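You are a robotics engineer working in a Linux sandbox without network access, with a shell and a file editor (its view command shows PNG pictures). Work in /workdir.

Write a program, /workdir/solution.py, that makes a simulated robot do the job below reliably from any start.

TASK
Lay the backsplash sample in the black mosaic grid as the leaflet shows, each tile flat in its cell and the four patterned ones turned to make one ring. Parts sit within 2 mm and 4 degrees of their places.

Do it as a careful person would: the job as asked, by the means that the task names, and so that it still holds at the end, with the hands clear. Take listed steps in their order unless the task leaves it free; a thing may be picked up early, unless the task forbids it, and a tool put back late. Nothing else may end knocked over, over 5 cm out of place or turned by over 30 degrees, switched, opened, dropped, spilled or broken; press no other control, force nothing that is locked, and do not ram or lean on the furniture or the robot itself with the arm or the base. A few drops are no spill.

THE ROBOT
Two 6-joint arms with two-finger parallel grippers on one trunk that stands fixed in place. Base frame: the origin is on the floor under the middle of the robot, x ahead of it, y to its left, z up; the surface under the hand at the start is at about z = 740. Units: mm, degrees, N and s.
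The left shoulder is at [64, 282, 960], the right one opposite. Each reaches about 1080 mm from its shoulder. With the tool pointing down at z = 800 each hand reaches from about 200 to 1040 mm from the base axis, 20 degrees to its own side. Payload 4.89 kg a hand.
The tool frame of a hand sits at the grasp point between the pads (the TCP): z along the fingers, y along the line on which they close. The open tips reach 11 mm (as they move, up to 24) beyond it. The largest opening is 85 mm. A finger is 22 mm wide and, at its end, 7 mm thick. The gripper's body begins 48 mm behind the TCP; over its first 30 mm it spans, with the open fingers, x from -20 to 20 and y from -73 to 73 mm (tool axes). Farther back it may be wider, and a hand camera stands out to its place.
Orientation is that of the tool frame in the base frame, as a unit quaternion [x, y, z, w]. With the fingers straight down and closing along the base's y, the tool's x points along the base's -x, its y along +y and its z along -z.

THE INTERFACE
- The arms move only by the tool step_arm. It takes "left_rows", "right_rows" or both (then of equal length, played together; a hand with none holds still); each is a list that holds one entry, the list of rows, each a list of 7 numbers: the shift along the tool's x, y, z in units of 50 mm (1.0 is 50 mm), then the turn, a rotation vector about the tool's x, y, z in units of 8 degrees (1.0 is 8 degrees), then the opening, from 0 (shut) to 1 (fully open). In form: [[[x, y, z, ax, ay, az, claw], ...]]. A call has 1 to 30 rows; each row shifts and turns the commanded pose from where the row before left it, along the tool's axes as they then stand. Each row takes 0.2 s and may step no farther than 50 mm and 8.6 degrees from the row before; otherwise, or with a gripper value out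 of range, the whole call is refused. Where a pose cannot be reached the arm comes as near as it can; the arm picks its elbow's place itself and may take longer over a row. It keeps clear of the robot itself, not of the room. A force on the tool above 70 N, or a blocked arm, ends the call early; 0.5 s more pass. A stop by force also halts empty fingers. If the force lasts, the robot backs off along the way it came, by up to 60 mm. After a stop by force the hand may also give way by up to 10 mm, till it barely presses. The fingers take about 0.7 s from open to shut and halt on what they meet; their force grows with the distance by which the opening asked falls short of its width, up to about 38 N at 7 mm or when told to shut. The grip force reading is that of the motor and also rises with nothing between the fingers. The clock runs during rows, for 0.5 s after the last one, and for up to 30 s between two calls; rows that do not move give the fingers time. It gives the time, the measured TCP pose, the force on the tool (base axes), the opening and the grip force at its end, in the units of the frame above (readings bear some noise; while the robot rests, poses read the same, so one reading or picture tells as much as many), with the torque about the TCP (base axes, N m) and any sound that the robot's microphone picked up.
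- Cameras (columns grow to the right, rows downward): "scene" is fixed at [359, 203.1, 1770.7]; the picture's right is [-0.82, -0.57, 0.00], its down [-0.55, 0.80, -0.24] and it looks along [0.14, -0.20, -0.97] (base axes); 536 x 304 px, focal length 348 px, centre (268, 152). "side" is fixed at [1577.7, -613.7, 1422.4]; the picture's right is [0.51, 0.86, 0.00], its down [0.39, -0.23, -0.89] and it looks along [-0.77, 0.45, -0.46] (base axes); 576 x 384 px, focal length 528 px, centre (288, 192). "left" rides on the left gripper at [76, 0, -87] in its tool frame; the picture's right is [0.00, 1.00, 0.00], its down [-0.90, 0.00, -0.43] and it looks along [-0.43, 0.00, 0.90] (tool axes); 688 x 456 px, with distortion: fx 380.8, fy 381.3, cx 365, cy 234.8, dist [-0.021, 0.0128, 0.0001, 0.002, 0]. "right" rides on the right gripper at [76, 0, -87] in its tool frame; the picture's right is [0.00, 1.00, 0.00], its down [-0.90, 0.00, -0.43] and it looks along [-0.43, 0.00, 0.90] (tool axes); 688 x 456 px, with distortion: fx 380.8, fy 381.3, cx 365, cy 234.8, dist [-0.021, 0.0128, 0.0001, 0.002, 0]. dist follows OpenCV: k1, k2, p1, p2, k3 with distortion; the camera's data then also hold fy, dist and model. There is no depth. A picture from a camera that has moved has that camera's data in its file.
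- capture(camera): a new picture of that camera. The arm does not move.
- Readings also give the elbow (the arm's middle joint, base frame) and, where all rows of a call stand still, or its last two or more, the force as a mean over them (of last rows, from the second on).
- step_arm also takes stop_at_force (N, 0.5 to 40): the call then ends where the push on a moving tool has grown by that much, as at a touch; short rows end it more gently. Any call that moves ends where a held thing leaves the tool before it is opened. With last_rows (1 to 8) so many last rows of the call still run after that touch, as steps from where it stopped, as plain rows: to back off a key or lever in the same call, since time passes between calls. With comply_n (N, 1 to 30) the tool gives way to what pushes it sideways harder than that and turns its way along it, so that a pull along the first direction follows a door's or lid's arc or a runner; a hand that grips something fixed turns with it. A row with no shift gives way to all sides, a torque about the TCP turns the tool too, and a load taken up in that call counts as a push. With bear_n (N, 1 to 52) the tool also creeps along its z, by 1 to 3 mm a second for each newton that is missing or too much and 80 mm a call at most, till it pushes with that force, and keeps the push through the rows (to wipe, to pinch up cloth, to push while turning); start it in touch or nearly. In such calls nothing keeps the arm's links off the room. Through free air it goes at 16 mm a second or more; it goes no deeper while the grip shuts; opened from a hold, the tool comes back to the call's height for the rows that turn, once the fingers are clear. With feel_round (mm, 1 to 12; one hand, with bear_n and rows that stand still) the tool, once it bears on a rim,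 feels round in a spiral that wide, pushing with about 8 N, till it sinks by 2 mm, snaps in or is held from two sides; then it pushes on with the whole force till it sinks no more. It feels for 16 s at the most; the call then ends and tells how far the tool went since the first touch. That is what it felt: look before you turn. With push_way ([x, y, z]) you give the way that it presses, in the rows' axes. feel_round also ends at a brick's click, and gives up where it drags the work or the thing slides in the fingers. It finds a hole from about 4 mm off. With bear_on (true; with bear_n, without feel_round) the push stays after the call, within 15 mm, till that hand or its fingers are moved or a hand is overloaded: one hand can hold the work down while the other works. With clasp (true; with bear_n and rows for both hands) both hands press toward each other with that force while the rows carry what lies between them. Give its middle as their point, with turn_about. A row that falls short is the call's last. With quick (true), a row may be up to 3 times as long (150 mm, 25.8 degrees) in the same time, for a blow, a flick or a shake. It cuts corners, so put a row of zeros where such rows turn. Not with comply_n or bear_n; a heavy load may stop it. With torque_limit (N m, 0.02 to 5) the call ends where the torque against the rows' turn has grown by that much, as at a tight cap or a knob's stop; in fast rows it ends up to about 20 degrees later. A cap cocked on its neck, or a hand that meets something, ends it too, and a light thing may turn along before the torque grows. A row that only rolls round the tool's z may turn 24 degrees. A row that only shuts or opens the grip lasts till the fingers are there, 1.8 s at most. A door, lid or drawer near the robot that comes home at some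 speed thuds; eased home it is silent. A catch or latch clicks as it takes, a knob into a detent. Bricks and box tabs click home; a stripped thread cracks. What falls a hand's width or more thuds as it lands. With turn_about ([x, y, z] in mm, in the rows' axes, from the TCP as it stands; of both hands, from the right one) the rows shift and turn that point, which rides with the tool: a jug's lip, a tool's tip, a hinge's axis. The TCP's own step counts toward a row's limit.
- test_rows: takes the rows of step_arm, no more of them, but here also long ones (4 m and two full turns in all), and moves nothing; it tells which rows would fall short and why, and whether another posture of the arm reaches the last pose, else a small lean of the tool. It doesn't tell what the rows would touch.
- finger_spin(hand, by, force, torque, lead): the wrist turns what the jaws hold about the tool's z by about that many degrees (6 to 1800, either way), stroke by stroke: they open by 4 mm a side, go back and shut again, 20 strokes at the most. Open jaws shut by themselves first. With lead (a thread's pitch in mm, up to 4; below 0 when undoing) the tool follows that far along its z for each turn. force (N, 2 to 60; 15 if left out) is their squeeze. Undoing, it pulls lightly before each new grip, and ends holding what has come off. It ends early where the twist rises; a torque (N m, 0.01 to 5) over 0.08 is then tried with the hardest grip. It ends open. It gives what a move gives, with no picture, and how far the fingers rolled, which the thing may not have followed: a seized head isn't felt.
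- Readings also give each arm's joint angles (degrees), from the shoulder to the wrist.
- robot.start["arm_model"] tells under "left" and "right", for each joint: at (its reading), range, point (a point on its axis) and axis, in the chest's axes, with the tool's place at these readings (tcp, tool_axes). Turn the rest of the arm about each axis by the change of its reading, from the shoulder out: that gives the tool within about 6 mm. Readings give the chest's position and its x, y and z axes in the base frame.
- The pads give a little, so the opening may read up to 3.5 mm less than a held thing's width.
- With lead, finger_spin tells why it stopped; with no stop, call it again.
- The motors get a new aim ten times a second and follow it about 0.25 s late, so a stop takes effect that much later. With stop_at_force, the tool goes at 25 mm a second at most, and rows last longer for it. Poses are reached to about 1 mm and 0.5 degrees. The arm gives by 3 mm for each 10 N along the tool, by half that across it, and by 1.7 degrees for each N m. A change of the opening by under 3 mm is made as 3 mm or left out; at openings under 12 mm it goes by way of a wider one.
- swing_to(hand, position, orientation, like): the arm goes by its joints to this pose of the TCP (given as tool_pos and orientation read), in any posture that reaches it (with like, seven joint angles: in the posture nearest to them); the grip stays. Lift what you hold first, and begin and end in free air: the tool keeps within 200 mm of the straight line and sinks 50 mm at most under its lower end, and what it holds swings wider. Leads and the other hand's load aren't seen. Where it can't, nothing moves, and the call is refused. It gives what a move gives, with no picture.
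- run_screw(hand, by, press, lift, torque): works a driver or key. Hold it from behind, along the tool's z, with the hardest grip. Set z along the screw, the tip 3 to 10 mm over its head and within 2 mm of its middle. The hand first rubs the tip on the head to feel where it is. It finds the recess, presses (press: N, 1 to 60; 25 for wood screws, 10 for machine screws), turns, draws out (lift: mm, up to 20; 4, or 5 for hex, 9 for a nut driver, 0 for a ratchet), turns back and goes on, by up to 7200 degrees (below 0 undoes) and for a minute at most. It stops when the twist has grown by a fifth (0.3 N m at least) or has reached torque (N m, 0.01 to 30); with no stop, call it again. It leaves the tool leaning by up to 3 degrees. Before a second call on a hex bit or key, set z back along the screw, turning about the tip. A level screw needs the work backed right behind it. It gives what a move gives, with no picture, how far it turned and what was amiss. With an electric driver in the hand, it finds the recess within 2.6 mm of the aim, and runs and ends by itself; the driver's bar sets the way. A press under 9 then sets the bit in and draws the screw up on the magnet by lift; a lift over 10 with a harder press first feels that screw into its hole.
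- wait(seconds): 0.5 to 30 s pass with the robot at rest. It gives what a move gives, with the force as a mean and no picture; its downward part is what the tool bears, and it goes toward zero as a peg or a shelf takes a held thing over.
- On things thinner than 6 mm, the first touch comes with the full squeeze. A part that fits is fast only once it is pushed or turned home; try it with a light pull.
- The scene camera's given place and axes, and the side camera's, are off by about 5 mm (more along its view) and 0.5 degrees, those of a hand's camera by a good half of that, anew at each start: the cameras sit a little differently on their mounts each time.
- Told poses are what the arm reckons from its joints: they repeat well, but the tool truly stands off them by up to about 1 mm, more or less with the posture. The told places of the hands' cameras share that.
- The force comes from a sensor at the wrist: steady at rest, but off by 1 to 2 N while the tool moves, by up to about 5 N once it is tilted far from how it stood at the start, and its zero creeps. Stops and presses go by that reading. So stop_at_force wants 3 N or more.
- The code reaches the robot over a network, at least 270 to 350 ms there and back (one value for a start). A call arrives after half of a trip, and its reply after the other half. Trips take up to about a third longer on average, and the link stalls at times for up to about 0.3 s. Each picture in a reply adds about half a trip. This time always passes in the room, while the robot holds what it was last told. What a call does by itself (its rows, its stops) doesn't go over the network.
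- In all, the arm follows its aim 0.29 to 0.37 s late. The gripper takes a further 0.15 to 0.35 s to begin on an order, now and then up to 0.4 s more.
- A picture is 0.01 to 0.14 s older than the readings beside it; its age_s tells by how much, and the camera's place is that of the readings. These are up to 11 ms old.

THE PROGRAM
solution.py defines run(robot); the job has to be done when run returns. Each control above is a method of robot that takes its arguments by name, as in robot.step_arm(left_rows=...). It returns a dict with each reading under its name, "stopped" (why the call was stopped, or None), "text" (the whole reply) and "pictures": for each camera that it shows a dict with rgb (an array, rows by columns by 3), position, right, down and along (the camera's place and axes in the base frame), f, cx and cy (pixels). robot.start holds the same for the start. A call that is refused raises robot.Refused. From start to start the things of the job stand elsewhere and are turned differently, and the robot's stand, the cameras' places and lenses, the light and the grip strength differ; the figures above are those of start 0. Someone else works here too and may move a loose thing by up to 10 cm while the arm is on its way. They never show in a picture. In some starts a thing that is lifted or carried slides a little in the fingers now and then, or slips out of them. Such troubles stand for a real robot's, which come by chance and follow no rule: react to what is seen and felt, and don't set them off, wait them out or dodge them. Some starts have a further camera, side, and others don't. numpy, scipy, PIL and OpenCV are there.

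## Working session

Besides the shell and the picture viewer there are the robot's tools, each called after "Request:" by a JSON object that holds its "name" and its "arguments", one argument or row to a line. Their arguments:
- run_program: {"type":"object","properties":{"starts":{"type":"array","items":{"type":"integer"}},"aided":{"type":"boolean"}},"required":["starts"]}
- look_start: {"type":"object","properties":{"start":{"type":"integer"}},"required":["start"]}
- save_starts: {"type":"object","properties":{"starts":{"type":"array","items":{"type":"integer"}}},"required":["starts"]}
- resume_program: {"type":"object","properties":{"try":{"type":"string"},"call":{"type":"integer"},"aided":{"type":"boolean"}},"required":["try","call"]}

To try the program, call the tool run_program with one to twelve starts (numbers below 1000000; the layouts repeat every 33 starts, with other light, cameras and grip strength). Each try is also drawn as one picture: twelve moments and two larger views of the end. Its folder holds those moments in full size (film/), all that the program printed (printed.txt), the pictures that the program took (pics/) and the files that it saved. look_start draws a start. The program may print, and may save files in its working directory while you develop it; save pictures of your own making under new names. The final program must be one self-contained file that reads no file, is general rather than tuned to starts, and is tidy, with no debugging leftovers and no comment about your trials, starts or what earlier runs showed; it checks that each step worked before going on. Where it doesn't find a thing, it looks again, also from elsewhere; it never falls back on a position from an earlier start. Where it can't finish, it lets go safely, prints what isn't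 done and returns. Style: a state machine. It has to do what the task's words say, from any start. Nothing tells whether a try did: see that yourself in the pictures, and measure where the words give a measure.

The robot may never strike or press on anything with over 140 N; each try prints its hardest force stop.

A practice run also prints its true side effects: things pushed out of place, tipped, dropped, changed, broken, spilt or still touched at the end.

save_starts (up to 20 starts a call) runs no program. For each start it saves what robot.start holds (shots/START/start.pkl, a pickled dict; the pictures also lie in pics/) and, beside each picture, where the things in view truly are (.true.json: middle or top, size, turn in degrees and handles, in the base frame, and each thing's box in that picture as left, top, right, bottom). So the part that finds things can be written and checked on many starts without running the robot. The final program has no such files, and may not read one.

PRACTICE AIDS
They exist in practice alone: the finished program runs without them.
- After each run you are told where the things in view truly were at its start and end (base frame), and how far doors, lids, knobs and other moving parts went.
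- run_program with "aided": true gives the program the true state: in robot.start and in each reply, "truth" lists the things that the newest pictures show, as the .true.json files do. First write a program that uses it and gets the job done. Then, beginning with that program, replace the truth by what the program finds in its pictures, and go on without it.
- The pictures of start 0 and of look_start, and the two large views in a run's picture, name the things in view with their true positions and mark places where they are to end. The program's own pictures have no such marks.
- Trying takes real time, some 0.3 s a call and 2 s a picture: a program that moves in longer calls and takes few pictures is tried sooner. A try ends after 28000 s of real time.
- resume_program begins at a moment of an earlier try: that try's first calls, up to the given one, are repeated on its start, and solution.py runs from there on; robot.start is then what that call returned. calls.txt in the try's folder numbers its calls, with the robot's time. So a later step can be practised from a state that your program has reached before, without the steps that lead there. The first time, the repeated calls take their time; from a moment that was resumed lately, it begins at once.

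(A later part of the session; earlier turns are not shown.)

```bash
cd /workdir/dev; cat parts/40_room* parts/45_world*
```

```text
# ------------------------------------------------------------------ the room

AREA_LOW, AREA_HIGH = np.array([170.0, -700.0]), np.array([1370.0, 700.0])


def stereo_points(first, *others):
    """Points of whatever shows edges in neighbouring pictures, by a sweep in depth."""
    height, width = first.grey.shape
    pixels = np.stack(np.meshgrid(np.arange(width), np.arange(height)), -1).astype(float)
    rays = first.rays(pixels.reshape(-1, 2)).reshape(height, width, 3)
    free = first.sees(first.eye + 300 * rays, border=6)

    def detail(view):
        smooth = cv2.GaussianBlur(view.grey, (0, 0), 0.8)
        return np.log(smooth + 20) - cv2.GaussianBlur(np.log(smooth + 20), (0, 0), 3.0)

    def window(image):
        return cv2.blur(image, (9, 9))

    own = detail(first)
    power = window(own * own)
    theirs = [np.dstack([detail(view), free]).astype(np.float32) for view in others]
    nearness = np.linspace(1 / 170, 1 / 3000, 200)
    coarse = rays[::4, ::4]
    spots = (pixels / 4).astype(np.float32)
    scores = np.empty((len(nearness), height, width), np.float16)
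    for k, near in enumerate(nearness):
        score = np.ones_like(own)
        for view, image in zip(others, theirs):
            where = first.sample(view.project(first.eye + coarse / near).astype(np.float32), spots)
            warped = cv2.remap(image, where, None, cv2.INTER_LINEAR)
            other, seen = cv2.split(warped)
            match = 2 * window(own * other) / (power + window(other * other) + 1e-5)
            score = np.minimum(score, np.where(seen > 0.99, match, 0.8))
        scores[k] = score
    best = scores.argmax(0)
    rows, cols = np.nonzero(free & (power > 0.025 ** 2) & (scores.max(0) > 0.62))
    curves, best = scores[:, rows, cols].astype(np.float32), np.clip(best[rows, cols], 1, len(nearness) - 2)
    away = np.abs(np.arange(len(nearness))[:, None] - best) > 4
    single = np.where(away, curves, -1).max(0) < curves.max(0) - 0.04
    before, top, after = (curves[best + k, np.arange(len(best))] for k in (-1, 0, 1))
    step = best + np.clip(0.5 * (before - after) / np.minimum(before - 2 * top + after, -1e-3), -0.5, 0.5)
    near = np.interp(step, np.arange(len(nearness)), nearness)
    return (first.eye + rays[rows, cols] / near[:, None])[single]


def before_plain_bench(view, points):
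    """Which points would stand where a picture shows nothing but bench."""
    logs = np.log(cv2.GaussianBlur(view.rgb, (0, 0), 1.0) + 8) - np.log(view.bench + 8)
    tan = np.hypot(2 * (logs[..., 1] - logs[..., 0]), logs[..., 2] - logs[..., 0]) < 0.16
    plain = ndimage.binary_erosion(tan & (logs.mean(-1) > -0.7), np.ones((7, 7)))
    found = view.sees(points)
    found[found] = plain[tuple(np.round(view.project(points[found])).astype(int).T[::-1])]
    return found


def trusted_points(clouds, views):
    """The stations' points that no picture belies and that are dense or seen from two stations."""
    low, high = np.r_[AREA_LOW, TABLE_Z + 26], np.r_[AREA_HIGH, TABLE_Z + 386]
    clouds = [cloud[((cloud > low) & (cloud < high)).all(1)] for cloud in clouds]
    for view in views:
        clouds = [cloud[~before_plain_bench(view, cloud)] for cloud in clouds]
    counts = np.array([np.histogramdd(cloud, np.round((high - low) / 10).astype(int), list(zip(low, high)))[0]
                       for cloud in clouds])

    def within(size):
        return ndimage.uniform_filter(counts, (1, size, size, size), mode="constant") * size ** 3

    trusted = ((within(3) > 5.5).sum(0) >= 2) | (within(5).max(0) > 320)
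    points = np.vstack(clouds)
    return points[trusted[tuple(((points - low) / 10).astype(int).T)]]


def bench_sides(charts, things):
    """The long straight edges beyond all these points that charts of the bench agree on: normals and offsets."""
    slopes, count = 0, 0
    for chart in charts:
        logs = np.log(cv2.GaussianBlur(chart.rgb, (0, 0), 0.6) + 8)
        seen = ndimage.binary_erosion(chart.seen, iterations=2)[..., None, None]
        slopes += seen * np.stack(np.gradient(2 * logs - 1.5 * logs.mean(-1, keepdims=True), axis=(0, 1)), -1)
        count += seen
    slopes /= np.maximum(count, 1)
    steep = np.linalg.norm(slopes, axis=(2, 3)) > 0.02
    xy, slopes, lines = charts[0].xy[steep], slopes[steep], []
    for normal in heading(np.arange(0, 360, 0.5) * DEG):
        across, along = (np.linalg.norm(slopes @ way, axis=1) for way in (normal, turned(normal, 90 * DEG)))
        start = (things @ normal).max() - 10
        votes = np.histogram(xy @ normal, start + np.arange(0, 400, 2.0),
                             weights=np.tanh(across / 0.1) * (across > 2.5 * along))[0]
        lengths = ndimage.gaussian_filter1d(votes, 1.5) * charts[0].pitch ** 2 / 2
        lines.append((lengths.max(), normal, start + 2 * lengths.argmax() + 1))
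    sides = []
    for length, normal, offset in sorted(lines, key=lambda line: -line[0]):
        if length > 400 and all(normal @ other < 0.5 for other, _ in sides):
            sides.append((normal, offset))
    return sides


class Room:
    """What stands on and about the bench, as a map of heights."""

    PITCH, LAYER = 5.0, 10.0

    def __init__(self, points, grid, tiles=()):
        points = points[gap_to(points[:, :2], grid, GRID_SIZE) > np.where(points[:, 2] < TABLE_Z + 55, 12, 4)]
        for pose, size in tiles:
            points = points[(gap_to(points[:, :2], pose, size) > 12) | (points[:, 2] > TABLE_Z + 55)]
        axes = [np.arange(a, b, self.PITCH) for a, b in zip(AREA_LOW, AREA_HIGH + 1)]
        self.xy = np.stack(np.meshgrid(*axes, indexing="ij"), -1)
        top = np.zeros(self.xy.shape[:2])
        np.maximum.at(top, self.index(points), points[:, 2])
        top = ndimage.grey_closing(top, 7)
        top = np.minimum(top, ndimage.rank_filter(top, -16, 11) + 10)
        parts = ndimage.label(ndimage.binary_opening(top > 0, np.ones((3, 3))))[0]
        large = (parts > 0) & (np.bincount(parts.ravel())[parts] >= 20)
        self.top = top * ndimage.binary_dilation(large, np.ones((3, 3)))
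        solid = self.top[..., None] + self.LAYER / 2 >= TABLE_Z + self.LAYER * np.arange(56)
        solid[0, 0, 0] = True
        self.distance = ndimage.distance_transform_edt(~solid, (self.PITCH, self.PITCH, self.LAYER))
        self.inland = self.usable = self.firm = np.zeros_like(top)

    def index(self, points):
        cells = np.round((points[..., :2] - AREA_LOW) / self.PITCH).astype(int)
        return tuple(np.moveaxis(np.clip(cells, 0, np.array(self.xy.shape[:2]) - 1), -1, 0))

    def room_round(self, points):
        """How far the points are from anything that stands there."""
        cells = (points - np.r_[AREA_LOW, TABLE_Z]) / (self.PITCH, self.PITCH, self.LAYER)
        return ndimage.map_coordinates(self.distance, np.moveaxis(cells, -1, 0), order=1, mode="nearest")

    def hidden(self, eye, points):
        """Which points have something standing between them and the eye."""
        top, hidden = ndimage.grey_dilation(self.top, 3), False
        for z in np.arange(TABLE_Z + 55, min(top.max(), eye[2]), 12):
            share = (z - points[..., 2:]) / (eye[2] - points[..., 2:])
            hidden = hidden | (top[self.index(points + share * (eye - points))] >= z)
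        return hidden | np.zeros(points.shape[:-1], bool)

    def map_bench(self, views, things):
        """Notes how far each spot lies inside the bench's top and inside the part in use, and which spots
        surely belong to it although the floor may have the same colour."""
        charts = [Chart(view, TABLE_Z, AREA_LOW, AREA_HIGH + 1, self.PITCH, self.hidden) for view in views]
        votes = sum(chart.shades(view.bench)["bench"] for chart, view in zip(charts, views))
        bench = votes > 0.5 * sum(chart.seen.astype(int) for chart in charts)
        for pose, size in things:
            bench |= gap_to(self.xy, pose, size) < 3
        bench = ndimage.binary_closing(ndimage.binary_opening(bench), iterations=4) & (self.top == 0)
        parts = ndimage.label(bench)[0]
        bench = parts == parts[self.index(things[0][0])]
        rims = np.vstack([outline(pose, pose[5], size) for pose, size in things])
        hull = ConvexHull(rims).equations
        in_use = (self.xy @ hull[:, :2].T + hull[:, 2]).max(-1) < 12
        self.firm = np.all([bench, *(self.xy @ normal < offset for normal, offset in bench_sides(charts, rims))], 0)
        self.inland = ndimage.distance_transform_edt(bench) * self.PITCH
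        self.usable = ndimage.distance_transform_edt(bench & in_use) * self.PITCH


SEATED = 2.2    # a tile that looks nearer to its seat than this has dropped in between the ribs


@dataclass(eq=False)
class Tile:
    """A tile that is not yet in its cell; a stray one lies on the grid or on another tile."""
    kind: Kind
    pose: np.ndarray
    doubt: float
    stray: bool = False

    def top(self, xy):
        """The height of its upper face over these places."""
        normal = frame_of(self.pose)[:3, 2]
        return self.pose[2] + (self.kind.size[2] / 2 - (xy - self.pose[:2]) @ normal[:2]) / normal[2]


def gripped(tool, pose, quarter):
    """A tile's frame in the tool's, once the fingers have shut on it and squared it up."""
    square_on = frame_of([0, 0, 0, 0, 0, quarter * 90 * DEG])
    held = np.linalg.inv(tool) @ frame_of(pose) @ square_on
    pitch = np.arctan2(-held[2, 0], -held[0, 0])
    return frame_of([held[0, 3], 0, held[2, 3], 0, np.pi - pitch, 0]) @ np.linalg.inv(square_on)


@dataclass
class Load:
    """A tile in a hand."""
    tile: Tile
    quarter: int
    held: np.ndarray    # its frame in the tool's
    troubles: int = 0

    def solid(self, view):
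        return box(view.tool @ self.held, np.add(self.tile.kind.size, 2))

    def measure(self, view):
        """Finds how the tile sits between the fingers; tells whether the picture shows it there."""
        square_on = frame_of([0, 0, 0, 0, 0, self.quarter * 90 * DEG])
        guess, sigma = view.tool @ self.held @ square_on, [5, 1, 1, 0.4 * DEG, 3 * DEG, 0.6 * DEG]

        def fits(*ranges):
            for slide, sink, pitch in itertools.product(*ranges):
                yield fit_tile([view], self.tile.kind, guess @ frame_of([slide, 0, sink, 0, pitch * DEG, 0]), sigma, 2.5)

        fit = best_fit(fits((0, 4, -4, 9, -9), [0], [0]), 0.97)
        if fit.share < 0.8:
            slid = best_fit(fits((0, 6, -6, 13, -13), (0, -3), (0, 10, -10, 22, -22)))
            fit = slid if slid.share > fit.share + 0.15 else fit
        if fit.share < (0.45 if self.tile.kind is LINER else 0.6):
            return False
        self.held = np.linalg.inv(view.tool) @ fit.frame @ np.linalg.inv(square_on)
        return True


class World:
    """What is known of the grid, the tiles and their surroundings."""

    def __init__(self, grid):
        self.room, self.grid = None, grid
        self.tiles, self.filled = [], set()
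        self.vouched = set()    # filled cells that have stood a close look from two sides
        self.hints = []         # kinds and places of what may be missing tiles
        self.attempts = []      # what has been tried at which place
        self.examined = []      # the hints that have been followed since a tile was last lost

    def cell(self, number):
        """The frame of a tile that sits in this cell."""
        return frame_of(self.grid) @ frame_of(seat_in_grid(number))

    def empty(self, kind=None):
        return [n for n, cell in enumerate(PLAN) if n not in self.filled and kind in (None, cell[0])]

    def loose(self, kind):
        return [tile for tile in self.tiles if tile.kind is kind]

    def missing(self):
        return [kind for kind in KINDS if len(self.loose(kind)) < len(self.empty(kind))]

    def note(self, key, place):
        self.attempts.append((key, place[:2].copy()))

    def tried(self, key, place):
        return any(key == old and np.linalg.norm(place[:2] - xy) < 6 for old, xy in self.attempts)

    def known(self):
        """Kind and pose of every tile, loose or laid."""
        return [(t.kind, t.pose) for t in self.tiles] + [(PLAN[n][0], pose_of(self.cell(n))) for n in self.filled]

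    def things(self, *but):
        """Pose and size of the grid and of the loose tiles."""
        return [(self.grid, GRID_SIZE)] + [(t.pose, t.kind.size) for t in self.tiles if t not in but]

    def solids(self, *but):
        """The tiles, loose or laid, as solids that hide things; laid ones lean enough to leave their own edges free."""
        return ([box(frame_of(t.pose), t.kind.size) for t in self.tiles if t not in but]
                + [box(self.cell(n), np.subtract(PLAN[n][0].size, PLAN[n][0].rounding * 0.7))
                   for n in self.filled if n not in but])

    def floor(self, xy, *but):
        """The height of whatever lies under these places."""
        height = np.maximum(self.room.top[self.room.index(xy)], TABLE_Z)
        local = turned(xy - self.grid[:2], -self.grid[5])
        over = gap_to(xy, self.grid, GRID_SIZE)
        if over.min() < 0:
            relief = np.where(rib_distance(local) < RIB_FOOT, GRID_RIDGE, np.where(over > -13, GRID_PLATE, GRID_FLOOR))
            height = np.where(over < 0, GRID_Z + relief, height)
            for n in self.filled:
                size = PLAN[n][0].size
                height[gap_to(local, seat_in_grid(n), size) < 0] = GRID_Z + GRID_FLOOR + size[2]
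        for tile in self.tiles:
            if tile not in but:
                height = np.maximum(height, tile.top(xy) * (gap_to(xy, tile.pose, tile.kind.size) < 0))
        return height

    # -- the grid and what sits in it

    def set_grid(self, pose):
        """Takes a new pose of the grid, which looks the same from either end."""
        self.grid = np.array([pose[0], pose[1], GRID_Z, 0, 0, self.grid[5] + wrap(pose[5] - self.grid[5], np.pi)])

    def see_grid(self, view, loose=1.0, fixed=False):
        """Measures the grid in a picture, about where it was, and makes the two agree: by moving the grid or,
        if that is taken as fixed, the picture. Gives the fit; None if the grid doesn't show there."""
        fit = fit_grid([view], self.grid, 3 + loose, self.solids(), loose, self.filled)
        if fit.support < 60 or fit.share < 0.5 or fit.spread[:2].max() > 0.4 * loose:
            return None
        if not fixed:
            self.set_grid(fit.pose)
        view.frame = frame_of(self.grid) @ np.linalg.inv(fit.frame) @ view.frame
        return fit

    def seek_grid(self, view, loose=1.0):
        """The same for a grid that may have been moved."""
        before = self.grid
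        fit = self.see_grid(view, loose)
        if fit is None:
            self.set_grid(find_grid(view, before[:2] - 330, before[:2] + 330)[1])
            fit = self.see_grid(view, max(loose, 5))
        if fit is None:
            self.grid = before
        return fit

    def sits(self, view, cell):
        """Whether the right tile sits in a cell, the right way round; None if the picture doesn't show the cell."""
        kind, seat = PLAN[cell][0], self.cell(cell)
        if view.sees(apply(seat, np.insert(outline((0, 0), 0, kind.size), 2, kind.size[2] / 2, 1))).mean() < 0.9:
            return None
        starts = sorted(itertools.product((0, 3.5, -3.5, 7, -7), repeat=2), key=np.linalg.norm)
        fit = best_fit(fit_tile([view], kind, seat @ frame_of([x, y, 0, 0, 0, 0]), [2, 2, 0.5, 0.005, 0.005, 2 * DEG],
                                2.0, self.solids(cell), partial(colour_ends, kind)) for x, y in starts)
        face = np.insert(patch(*[(-0.35 * side, 0.35 * side) for side in kind.size[:2]]), 2, kind.size[2] / 2, 1)
        shades = shades_of(view.sample(view.rgb, view.project(apply(seat, face))[None])[0], view.bench)
        if kind is PATTERNED:
            dot = np.linalg.norm(face[:, :2] + np.array(kind.size[:2]) / 2, axis=1) < DOT_RADIUS - 1
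            right_face = shades["yellow"][dot].mean() > 0.3
        else:
            right_face = kind is WHITE or shades[kind.colour].mean() > 0.3
        return bool(right_face and fit.share > 0.55 and misfit(kind, fit.frame, seat) < SEATED)

    # -- the loose tiles

    def search_spots(self, near=None):
        """Places from which to look the bench over, those near a given one first."""
        room, spots = self.room, [self.grid[:2]]
        likely = (ndimage.distance_transform_edt(room.usable == 0) * room.PITCH < 110) & (room.inland > 10)
        left = room.xy[::4, ::4][likely[::4, ::4]]
        left = left[gap_to(left, self.grid, GRID_SIZE) > 0]
        while len(left):
            apart = np.linalg.norm(left[:, None] - left, axis=-1)
            best = (apart < 170).sum(1).argmax()
            spots.append(left[best])
            left = left[apart[best] >= 170]
        if near is None:
            return spots[1:] + spots[:1]
        return [near[:2], *sorted(spots, key=lambda spot: np.linalg.norm(spot - near[:2]))]

    def chart(self, view, z, reach):
        """A chart of just the part of the bench that a picture shows."""
        rough = Chart(view, z, AREA_LOW, AREA_HIGH, 20.0, reach=reach)
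        xy = rough.xy[rough.seen]
        return Chart(view, z, xy.min(0) - 20, xy.max(0) + 20, 2.5, reach=reach) if len(xy) else None

    def in_open(self, view, xy):
        """The share of these places on the bench that nothing tall hides."""
        return 1 - self.room.hidden(view.eye, np.insert(xy, 2, TABLE_Z + 10, 1)).mean()

    def sightings(self, view, chart, shades):
        """The tiles that lie flat on the bench and wholly in the picture."""
        seen = []
        for score, kind, pose in spot_tiles(chart, shades):
            size = np.array(kind.size[:2])
            edge, rim = outline(pose, pose[5], size + 2), outline(pose, pose[5], size + 22)
            rim = rim[(chart.at(chart.seen, rim) > 0.5) & (gap_to(rim, self.grid, GRID_SIZE) > 0)]
            on_bench = chart.at(shades["bench"], rim).mean() if len(rim) >= 15 else 0
            needed = max(np.interp(self.in_open(view, edge), [0.3, 0.85, 1], [0.85, 0.6, 0.35]), 0.7 * (score < 0.68))
            if on_bench < needed or chart.at(chart.seen, edge).mean() < 0.93 or gap_to(edge, self.grid, GRID_SIZE).min() < -8:
                continue
            distance = np.linalg.norm(view.eye - pose[:3])
            others = [solid for solid in self.solids() if np.linalg.norm(solid[0][:2, 3] - pose[:2]) > 20]
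            fit = fit_tile([view], kind, frame_of(pose), [4, 4, 0.01, 1e-4, 1e-4, 4 * DEG], 4, others)
            if fit.share > 0.5:
                seen.append(Tile(kind, lying(kind, fit.pose, fit.pose[5]), distance / 200))
            elif score > 0.85 and distance > 300:
                seen.append(Tile(kind, pose, 2 + distance / 200))
        return seen

    def notice(self, view, reach=520.0):
        """Brings the loose tiles up to date with a picture; gives those that it showed."""
        chart = self.chart(view, TABLE_Z + 10, reach)
        if chart is None:
            return []
        shades, shown = chart.shades(view.bench), []
        for new in self.sightings(view, chart, shades):
            core = outline(new.pose, new.pose[5], np.array(new.kind.size[:2]) * 0.7)
            there = [t for t in self.tiles if t not in shown and gap_to(core, t.pose, t.kind.size).min() < 0]
            if any(t.stray for t in there):
                continue
            old = next((t for t in there if t.kind is new.kind), None)
            self.tiles = [t for t in self.tiles if t not in there or t is old]
            if old is None:
                self.tiles.append(new)
            else:
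                turn = wrap(new.pose[5] - old.pose[5], 2 * np.pi / old.kind.turns)
                new.pose[5] = old.pose[5] + turn
                off = np.linalg.norm(new.pose[:2] - old.pose[:2]) + 25 * abs(turn)
                if new.doubt < 1.3 * old.doubt or off > 2 * new.doubt + 2:
                    old.pose, old.doubt = new.pose, new.doubt
            shown.append(old or new)
        for tile in [t for t in self.tiles if t not in shown]:
            face = tile.pose[:2] + turned(patch(*[(-0.4 * s, 0.4 * s) for s in tile.kind.size[:2]], 4), tile.pose[5])
            if chart.at(shades["bench"], face).mean() > 0.6 and self.in_open(view, face) > 0.9:
                self.tiles.remove(tile)
        return shown

    def unexplained(self, charts, views):
        """The colours in some charts, played down where known tiles account for them."""
        each = [chart.shades(view.bench) for chart, view in zip(charts, views)]
        seen = np.maximum(sum(chart.seen for chart in charts), 1).astype(np.float32)
        shades = {name: sum(one[name] for one in each) / seen for name in each[0]}
        for kind, pose in self.known():
            for name in ("white", "blue", "yellow") if kind is PATTERNED else (kind.colour,):
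                shades[name][gap_to(charts[0].xy, pose, kind.size) < 1] *= 0.35
        return shades

    def gather_hints(self, view):
        """Notes where a picture shows something like a missing tile, however it lies."""
        chart = self.missing() and self.chart(view, GRID_Z + 14, 750)
        for _, kind, pose in spot_tiles(chart, self.unexplained([chart], [view]), self.missing(), 0.4) if chart else ():
            near_bench = self.room.inland[self.room.index(outline(pose, pose[5], kind.size))] > 0
            if near_bench.mean() > 0.5 and self.in_open(view, pose[None, :2]) and all(
                    other is not kind or np.linalg.norm(place[:2] - pose[:2]) > 12
                    for other, place in self.examined + self.known()):
                self.hints.append((kind, pose[:2]))

    def find_stray(self, views, kind, near):
        """A tile that lies near a place at any height and tilt, from two pictures; None if they show none."""
        guesses = []
        for z in TABLE_Z + kind.size[2] + np.arange(0, 28, 5.4):
            charts = [Chart(view, z, near - 115, near + 115, 2.5) for view in views]
            guesses += [(score, pose + [0, 0, z - TABLE_Z - kind.size[2], 0, 0, 0])
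                        for score, _, pose in spot_tiles(charts[0], self.unexplained(charts, views), [kind], 0.35)
                        if np.linalg.norm(pose[:2] - near) < 50]
        tilts = np.array([(0, 0), (1, 0), (-1, 0), (0, 1), (0, -1)]) * 10 * DEG
        fit = best_fit(fit_tile(views, kind, frame_of(pose + [0, 0, 0, *tilt, 0]), [4, 4, 4, 0.15, 0.15, 0.1], 4,
                                [solid for solid in self.solids() if solid[0][2, 3] > pose[2] - 4])
                       for _, pose in sorted(guesses, key=lambda guess: -guess[0])[:3] for tilt in tilts)
        if fit is None or fit.share < 0.45:
            return None
        known = any(other is kind and np.linalg.norm(pose[:3] - fit.pose[:3]) < 7 for other, pose in self.known())
        at_hand = self.room.usable[self.room.index(fit.pose)] or gap_to(fit.pose[:2], self.grid, GRID_SIZE) < 50
        return Tile(kind, fit.pose, 1.5, True) if at_hand and not known else None

    def account_for(self, kind, near, views):
        """Settles, from two pictures of a place, whether a tile lies loose there, sits in a cell or lies astray."""
        for view in views:
            self.notice(view)
        cells = [n for n in self.empty(kind) if np.linalg.norm(self.cell(n)[:2, 3] - near) < 40]
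        seated = {n for n in cells if all(self.sits(view, n) for view in views)}
        self.filled |= seated
        stray = (kind in self.missing() or (cells and not seated)) and self.find_stray(views, kind, near)
        if stray:
            own = {n for n in cells if misfit(kind, frame_of(stray.pose), self.cell(n)) < SEATED
                   and stray.pose[2] < self.cell(n)[2, 3] + 1.2}
            self.tiles += [] if own else [stray]
            self.filled |= own
        self.vouched |= self.filled & set(cells)

    def see_stray(self, view, tile):
        """Measures a stray tile anew; tells whether the picture shows it."""
        fit = fit_tile([view], tile.kind, frame_of(tile.pose), [2, 2, 0.3, 0.01, 0.01, 2 * DEG], 2.5)
        tile.pose = fit.pose + [0, 0, 0, 0, 0, np.round((tile.pose[5] - fit.pose[5]) / (2 * np.pi)) * 2 * np.pi]
        return fit.share > 0.4
```

```bash
cd /workdir/dev; cat parts/50_arm*; cat wrap.py
```

```text
# ------------------------------------------------------------------ the arms
#
# An aim is [x, y, z, lean x, lean y, yaw] of a TCP. The lean says which way and
# how far the fingers point off the vertical; the camera looks along the yaw.

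DOWN = Rotation.from_euler("y", np.pi)
OPEN = 85.0
ROW_SHIFT, ROW_TURN, MOST_ROWS = 50.0, 8 * DEG, 30


class Trouble(Exception):
    """A step did not work out."""


def axes_of(aims):
    aims = np.asarray(aims, float)
    zero = np.zeros_like(aims[..., 0])
    lean = Rotation.from_rotvec(np.stack([aims[..., 4], -aims[..., 3], zero], -1))
    return (lean * Rotation.from_rotvec(np.stack([zero, zero, aims[..., 5]], -1)) * DOWN).as_matrix()


def tool_frame(aim):
    frame = np.eye(4)
    frame[:3, :3], frame[:3, 3] = axes_of(aim), aim[:3]
    return frame


def aim_of(frame):
    point = frame[:3, 2]
    lean = unit(point[:2]) * np.arctan2(np.hypot(*point[:2]), -point[2])
    upright = Rotation.from_rotvec([-lean[1], lean[0], 0]).as_matrix() @ frame[:3, :3]
    return np.r_[frame[:3, 3], lean, np.arctan2(-upright[1, 0], -upright[0, 0])]


def moved(aim, x=0.0, y=0.0, z=0.0):
    return np.asarray(aim, float) + [x, y, z, 0, 0, 0]


def at_height(aim, z):
    return moved(aim, z=z - aim[2])


def between(aims, shift, turn):
    """The way through the aims, in steps no longer than these."""
    way = [aims[0]]
    for a, b in zip(aims, aims[1:]):
        count = max(np.linalg.norm(b[:3] - a[:3]) / shift,
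                    (abs(b[5] - a[5]) + np.linalg.norm(b[3:5] - a[3:5])) / turn)
        way += list(np.linspace(a, b, int(np.ceil(count - 1e-6)) + 1)[1:])
    return np.array(way)


def hand_spheres(width):
    """Centres (tool frame) and radii of balls that hold the gripper and its camera."""
    half, tip = width / 2, tip_length(width)
    balls = [(0, 0, z, 42) for z in (-85, -115, -145, -175, -205, -240, -265)]
    balls += [(50, 0, -115, 24), (86, 0, -104, 33)]
    for s in (1, -1):
        balls += [(0, s * (half + 5), tip - 24, 16), (0, s * (half + 10), tip - 45, 20),
                  (0, s * min(half + 22, 54), -52, 22), (0, s * 42, -72, 24)]
    return np.array(balls, float)


class Arm:
    def __init__(self, robot, side, readings):
        self.robot, self.side, self.readings = robot, side, readings
        model = robot.start["arm_model"][side]
        point, axis = np.array(model["point"]), np.array(model["axis"])

        def apart(p, joint):
            return np.linalg.norm(np.cross(p - point[joint], axis[joint]))

        self.base = point[0] + robot.start["chest position"]
        self.upper, self.fore = apart(point[3], 1), apart(point[4], 3)
        self.wrist, self.hand = apart(point[5], 6), apart(np.array(model["tcp"]), 5)
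        across = np.cross(UP, np.cross(axis[1], UP))
        self.offsets = [(point[k] - point[0]) @ across for k in (1, 3, 5)]
        self.roll_range = model["range"][6][1] * DEG
        self.lens = np.linalg.inv(self.tool) @ camera_frame(robot.start["pictures"][side])
        self.mount, self.calibrated, self.bench = np.zeros(6), False, None
        self.outward = np.sign(self.base[1])
        self.rest = np.array([330, 520 * self.outward, 1240, 0, 0, 0])
        self.opening, self.parked = OPEN, False

    @property
    def tool(self):
        frame = np.eye(4)
        frame[:3, :3] = Rotation.from_quat(self.readings[self.side + "_orientation"]).as_matrix()
        frame[:3, 3] = self.readings[self.side + "_tool_pos"]
        return frame

    @property
    def aim(self):
        return self.unwound(aim_of(self.tool))

    @property
    def width(self):
        return self.readings[self.side + "_gripper_width"]

    @property
    def force(self):
        return np.array(self.readings[self.side + "_ft_force"], float)

    def bearing(self, wrists):
        """The heading of the plane in which the arm stands to put its wrist there."""
        way = wrists - self.base
        reach = np.maximum(np.hypot(way[..., 0], way[..., 1]), abs(self.offsets[2]) + 1)
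        return np.arctan2(way[..., 1], way[..., 0]) - np.arcsin(self.offsets[2] / reach)

    def unwound(self, aims):
        """The same aims, with the yaws that the last joint can take."""
        aims = np.array(aims, float)
        ahead = self.bearing(aims[..., :3] - self.hand * axes_of(aims)[..., 2])
        aims[..., 5] = ahead + wrap(aims[..., 5] - ahead)
        return aims

    def posture(self, aims, width):
        """For each aim: mm of reach to spare (below 0 if none), and balls that hold the arm."""
        axes = axes_of(aims)
        wrist = aims[:, :3] - self.hand * axes[:, :, 2]
        bearing = self.bearing(wrist)
        ahead = np.c_[heading(bearing), np.zeros(len(aims))]
        across = np.cross(UP, ahead)
        link = unit(np.cross(axes[:, :, 2], across))
        knuckle = wrist - self.wrist * link
        u, v = ((knuckle - self.base) * ahead).sum(1), knuckle[:, 2] - self.base[2]
        span = np.hypot(u, v)
        spare = np.minimum(self.upper + self.fore - span, span - 190)
        roll = np.arctan2((np.cross(-axes[:, :, 0], link) * axes[:, :, 2]).sum(1),
                          -(axes[:, :, 0] * link).sum(1))
        roll += np.round((aims[:, 5] - bearing - roll) / (2 * np.pi)) * 2 * np.pi
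        spare[np.abs(roll) > self.roll_range - 4 * DEG] = -100
        spare[np.abs((axes[:, :, 2] * across).sum(1)) > np.cos(25 * DEG)] = -100
        bend = np.clip((self.upper ** 2 + span ** 2 - self.fore ** 2) / (2 * self.upper * span), -1, 1)
        rise = np.arctan2(v, u) + np.arccos(bend)
        elbow = self.base + self.upper * (np.cos(rise)[:, None] * ahead + np.sin(rise)[:, None] * UP)
        end = knuckle - self.offsets[2] * across
        upper, fore = self.offsets[0] * across, self.offsets[1] * across
        capsules = [(self.base + upper, elbow + upper, 62, 9), (elbow + upper, elbow + fore, 68, 3),
                    (elbow + fore, end + fore, 48, 11), (end + fore - 0.15 * upper, knuckle, 50, 5),
                    (knuckle - 25 * link, wrist, 50, 4)]
        hand = hand_spheres(width)
        centres = [a + k * (b - a) for a, b, _, count in capsules for k in np.linspace(0, 1, count)]
        centres = np.concatenate([np.stack(centres, 1),
                                  aims[:, None, :3] + np.einsum("nij,kj->nki", axes, hand[:, :3])], 1)
        radii = np.r_[[r for _, _, r, count in capsules for _ in range(count)], hand[:, 3]]
        return spare, centres, radii

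    def rows(self, aims, step, turn=ROW_TURN):
        way = between([self.aim, *aims], step, turn)
        axes, rows = axes_of(way), []
        for k in range(1, len(way)):
            shift = (way[k, :3] - way[k - 1, :3]) @ axes[k - 1] / ROW_SHIFT
            turn = Rotation.from_matrix(axes[k - 1].T @ axes[k]).as_rotvec() / ROW_TURN
            rows.append([*map(float, shift), *map(float, turn), self.opening / OPEN])
        return rows

    def still(self, count):
        return [[0.0] * 6 + [self.opening / OPEN]] * count

    def play(self, rows, **options):
        """Plays rows; tells why they were stopped, if they were."""
        for k in range(0, len(rows), MOST_ROWS):
            reply = self.robot.step_arm(**{self.side + "_rows": [rows[k:k + MOST_ROWS]]}, **options)
            self.readings.update(reply)
            if reply["stopped"]:
                return reply["stopped"]
        return None

    def can_follow(self, aims):
        rows = self.rows(aims, 120.0, 25 * DEG)[:MOST_ROWS] or self.still(1)
        reply = self.robot.test_rows(**{self.side + "_rows": [rows]})
        return not reply.get(self.side + " hand would fall short")

    def move(self, *aims, step=45.0, **options):
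        return self.play(self.rows(aims, step) + self.still(1), **options)

    def miss(self, aim):
        """How far the hand is from an aim, with turns counted at the end of a long tile."""
        off = self.unwound(aim) - self.aim
        return np.linalg.norm(off[:2]) + 40 * abs(off[5])

    def settle(self, aim, tolerance):
        """Goes to an aim nearby. The arm ignores tiny steps, so it comes at it anew if it ends beside it."""
        stopped = self.move(aim, step=20.0)
        for _ in range(4):
            if stopped or self.miss(aim) < tolerance:
                break
            stopped = self.move(aim + [3, 3, 3, 0, 0, 2 * DEG], aim, step=20.0)
        if stopped or self.miss(aim) > 2 * tolerance + 1:
            raise Trouble(f"the {self.side} hand did not come to its place")

    def feel_down(self, z):
        """Sinks to a height, or till something is in the way; tells how far above it the hand stays."""
        self.move(at_height(self.aim, z), step=4.0, stop_at_force=4.0)
        return self.aim[2] - z

    def rise(self, by):
        return self.move(moved(self.aim, z=by), step=20.0)

    def grip(self, opening):
        self.opening = float(np.clip(opening, 0, OPEN))
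        return self.play(self.still(3))

    def look(self):
        picture = self.robot.capture(camera=self.side)["pictures"][self.side]
        tool = camera_frame(picture) @ np.linalg.inv(self.lens)
        return View(picture, self.mount, tool, self.width, self.bench)


def move_both(arms, aims):
    rows = [arm.rows([aim], 45.0) for arm, aim in zip(arms, aims)]
    count = max(map(len, rows)) + 1
    rows = [own + arm.still(count - len(own)) for arm, own in zip(arms, rows)]
    for k in range(0, count, MOST_ROWS):
        reply = arms[0].robot.step_arm(**{arm.side + "_rows": [own[k:k + MOST_ROWS]] for arm, own in zip(arms, rows)})
        arms[0].readings.update(reply)




# ======================= dev wrapper (not part of the final program) =======================
import pickle, time, traceback, functools
LOG = []
def log(*a):
    LOG.append(' '.join(str(x) for x in a))
def r1(x, n=1):
    return np.round(np.asarray(x, float), n).tolist()
def p6(p):
    return r1(np.r_[p[:3], np.asarray(p[3:6]) / DEG])
class Rec:
    def __init__(self, robot):
        self._r, self.start, self.Refused, self.calls, self.truth, self.t = robot, robot.start, robot.Refused, [], robot.start.get('truth'), 0
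        self.hardest = 0
    def __getattr__(self, name):
        def call(**k):
            reply = getattr(self._r, name)(**k)
            keep = {a: b for a, b in reply.items() if a != 'pictures'}
            keep['pictures'] = {c: {**p, 'rgb': None} for c, p in reply.get('pictures', {}).items()}
            self.calls.append((name, k, keep))
            if name == 'capture' and 'truth' in reply: self.truth = reply['truth']
            self.t = reply.get('t', self.t)
            if name == 'step_arm':
                side = 'left' if 'left_rows' in k else 'right'
                if reply['stopped'] or 'short' in reply['text'] or 'sound' in reply['text'].lower():
                    extra = [l for l in reply['text'].split('\n') if 'short' in l or 'sound' in l.lower()]
                    log(f'   #{len(self.calls)} stop:', reply['stopped'], extra, r1(reply[side + '_tool_pos']), 'F', reply[side + '_ft_force'], 'w', reply[side + '_gripper_width'])
            if name == 'test_rows' and 'short' in reply['text']: log(f'   #{len(self.calls)} test:', reply['text'][:170])
            if name == 'capture': log(f'   #{len(self.calls)} pic', k['camera'])
            return reply
        return call
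REC = None
def true_of(name, xy):
    c = [t for t in REC.truth or [] if name in t['name']]
    if not c: return None
    t = min(c, key=lambda t: np.linalg.norm(np.array(t['centre'][:2]) - xy[:2]))
    return t
def err(name, pose, period):
    t = true_of(name, pose)
    if t is None: return ''
    return f"err {r1(pose[:3] - t['centre'])} {wrap(pose[5] / DEG - t['yaw'], period):.1f} tilt {t['tilt']}"
def spy(cls, name, after):
    f = getattr(cls, name)
    @functools.wraps(f)
    def g(self, *a, **k):
        out = f(self, *a, **k)
        try: after(self, out, *a, **k)
        except Exception: log('spy failed', name, traceback.format_exc()[-300:])
        return out
    setattr(cls, name, g)
def state_spy(name):
    f = getattr(Job, name)
    @functools.wraps(f)
    def g(self):
        m = self.move; d = ''
        if name == 'pick': d = f'{m.grasp.tile.kind.name}{' STRAY' * m.grasp.tile.stray} {p6(m.grasp.tile.pose)} {m.grasp.key} open {m.grasp.opening} cost {m.grasp.cost:.0f} -> cell {m.cell} margin {self.planner.margin}'
        if name in ('drag_tile', 'move_grid'): d = f'{type(m).__name__} {getattr(m, "tile", None) and (m.tile.kind.name, p6(m.tile.pose), m.tile.stray)} {tuple(x if isinstance(x, str) else round(float(x)) for x in m.key)} {p6(m.aim)} shift {r1(m.shift)} margin {self.planner.margin}'
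        if name == 'examine': d = str([(k.name, r1(x, 0)) for k, x in self.world.hints])
        if name == 'search': d = str(r1(self.unsearched[0], 0)) + str([k.name for k in self.world.missing()])
        if name != 'choose': log(f'#{len(REC.calls)} t={REC.t:.0f} cpu={time.process_time() - T0:.0f}', name.upper(), d)
        try: return f(self)
        except Trouble as e:
            log('  TROUBLE', e); raise
    setattr(Job, name, g)
for _n in 'survey calibrate take_stock choose look_closer search examine pick carry lay check put_back set_down drag_tile move_grid inspect return_grid recover finish'.split(): state_spy(_n)
def _grid(w, fit, view, *a, **k):
    log('   grid', fit and f'{p6(fit.pose)} n {fit.support} share {fit.share:.2f} {err("grid", fit.pose, 180)}')
spy(World, 'see_grid', _grid)
_misfit, LASTMIS = misfit, [None]
def misfit(*a):
    LASTMIS[0] = _misfit(*a); return LASTMIS[0]
def _sits(w, ok, view, cell):
    t = true_of(PLAN[cell][0].name, w.cell(cell)[:3, 3]); c = pose_of(w.cell(cell))
    if ok is not True or len(w.filled) < 16 or LASTMIS[0] > 1.5:
        log(f'   sits {cell} {ok} mis {LASTMIS[0] and round(LASTMIS[0], 1)}', t and f"true off {r1(np.array(t['centre']) - c[:3])} {wrap(t['yaw'] - c[5] / DEG, 360 / PLAN[cell][0].turns):.0f} tilt {t['tilt']}")
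    LASTMIS[0] = None
spy(World, 'sits', _sits)
spy(World, 'find_stray', lambda w, t, views, kind, near: log('   stray', t and f'{p6(t.pose)} {err(kind.name, t.pose, 360 / kind.turns)}'))
spy(World, 'see_stray', lambda w, ok, view, t: log('   see_stray', ok, f'{p6(t.pose)} {err(t.kind.name, t.pose, 360 / t.kind.turns)}'))
def _notice(w, shown, view, *a, **k):
    e = [(np.linalg.norm(t.pose[:2] - (true_of(t.kind.name, t.pose) or {'centre': t.pose})['centre'][:2]), t) for t in shown]
    log(f'   notice {len(shown)} known', [len(w.loose(k)) for k in KINDS], 'errs', [(t.kind.name[0], round(d, 1)) for d, t in e if d > 1.5])
spy(World, 'notice', _notice)
def _measure(l, ok, view):
    sq = frame_of([0, 0, 0, 0, 0, l.quarter * 90 * DEG])
    log('   held', ok, p6(pose_of(np.linalg.inv(frame_of([0, 0, 0, 0, np.pi, 0])) @ l.held @ sq)), err(l.tile.kind.name, pose_of(view.tool @ l.held), 360 / l.tile.kind.turns))
spy(Load, 'measure', _measure)
spy(Arm, 'feel_down', lambda a, out, z: log(f'   feel {out:.1f} at {p6(a.aim)} F {r1(a.force)}'))
spy(Arm, 'settle', lambda a, out, aim, tol: log(f'   settled #{len(REC.calls)} off {p6(a.aim - a.unwound(aim))}'))
spy(Planner, 'regrasp', lambda p, g, old: log('   regrasp', g and f'{p6(g.aim)} open {g.opening} cost {g.cost:.0f}', err(old.tile.kind.name, old.tile.pose, 360 / old.tile.kind.turns)))
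_solve = solve_mount
def solve_mount(fits):
    out = _solve(fits); log('   mount', r1(np.r_[out[0][:3], out[0][3:] / DEG], 2), 'grid', p6(out[1]), f'miss {out[2]:.2f}', err('grid', out[1], 180)); return out
T0 = 0
FAULTS = {}
RNG = None
_travel, _let_go = Job.travel, Job.let_go
def travel(self, goal):
    if self.load and not hasattr(self.load, 'diced'):
        self.load.diced = True
        if RNG.random() < FAULTS.get('drop', 0):
            arm = self.arm; start, end = arm.aim, arm.unwound(goal); share = RNG.uniform(0.45, 1.0)
            _travel(self, start + share * (end - start))
            log(f'  FAULT drop at {p6(arm.aim)}'); arm.grip(arm.width + 12); arm.opening = 0.0
            self.held_on('injected')
    _travel(self, goal)
def let_go(self):
    if self.move.cell is not None and self.load.troubles == 0 and not self.load.tile.stray and RNG.random() < FAULTS.get('miss', 0):
        arm = self.arm; off = RNG.uniform(3, 9) * heading(RNG.uniform(0, 7)); turn = RNG.choice([0, 0, RNG.uniform(-14, 14)])
        log(f'  FAULT miss by {r1(off)} {turn:.0f}')
        arm.move(moved(arm.aim, z=12), arm.aim + [*off, 12, 0, 0, turn * DEG], step=10.0)
    _let_go(self)
Job.travel, Job.let_go = travel, let_go
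def run(robot):
    global REC, T0, JOB, RNG
    RNG = np.random.default_rng(int(abs(sum(robot.start['left_tool_pos'])) * 10) + FAULTS.get('seed', 0))
    T0 = time.process_time(); REC = Rec(robot); JOB = Job(REC)
    try: JOB.run()
    except Exception:
        log(traceback.format_exc()); print(traceback.format_exc()[-600:])
    finally:
        print(f'calls {len(REC.calls)} pics {sum(c[0] == "capture" for c in REC.calls)} t {REC.t:.0f} cpu {time.process_time() - T0:.0f}')
        if getattr(robot, 'replaying', None) is not True:
            open('log.txt', 'w').write('\n'.join(LOG) + '\n')
            pickle.dump(({**robot.start, 'pictures': {c: {**p, 'rgb': None} for c, p in robot.start['pictures'].items()}}, REC.calls), open('calls.pkl', 'wb'))
```

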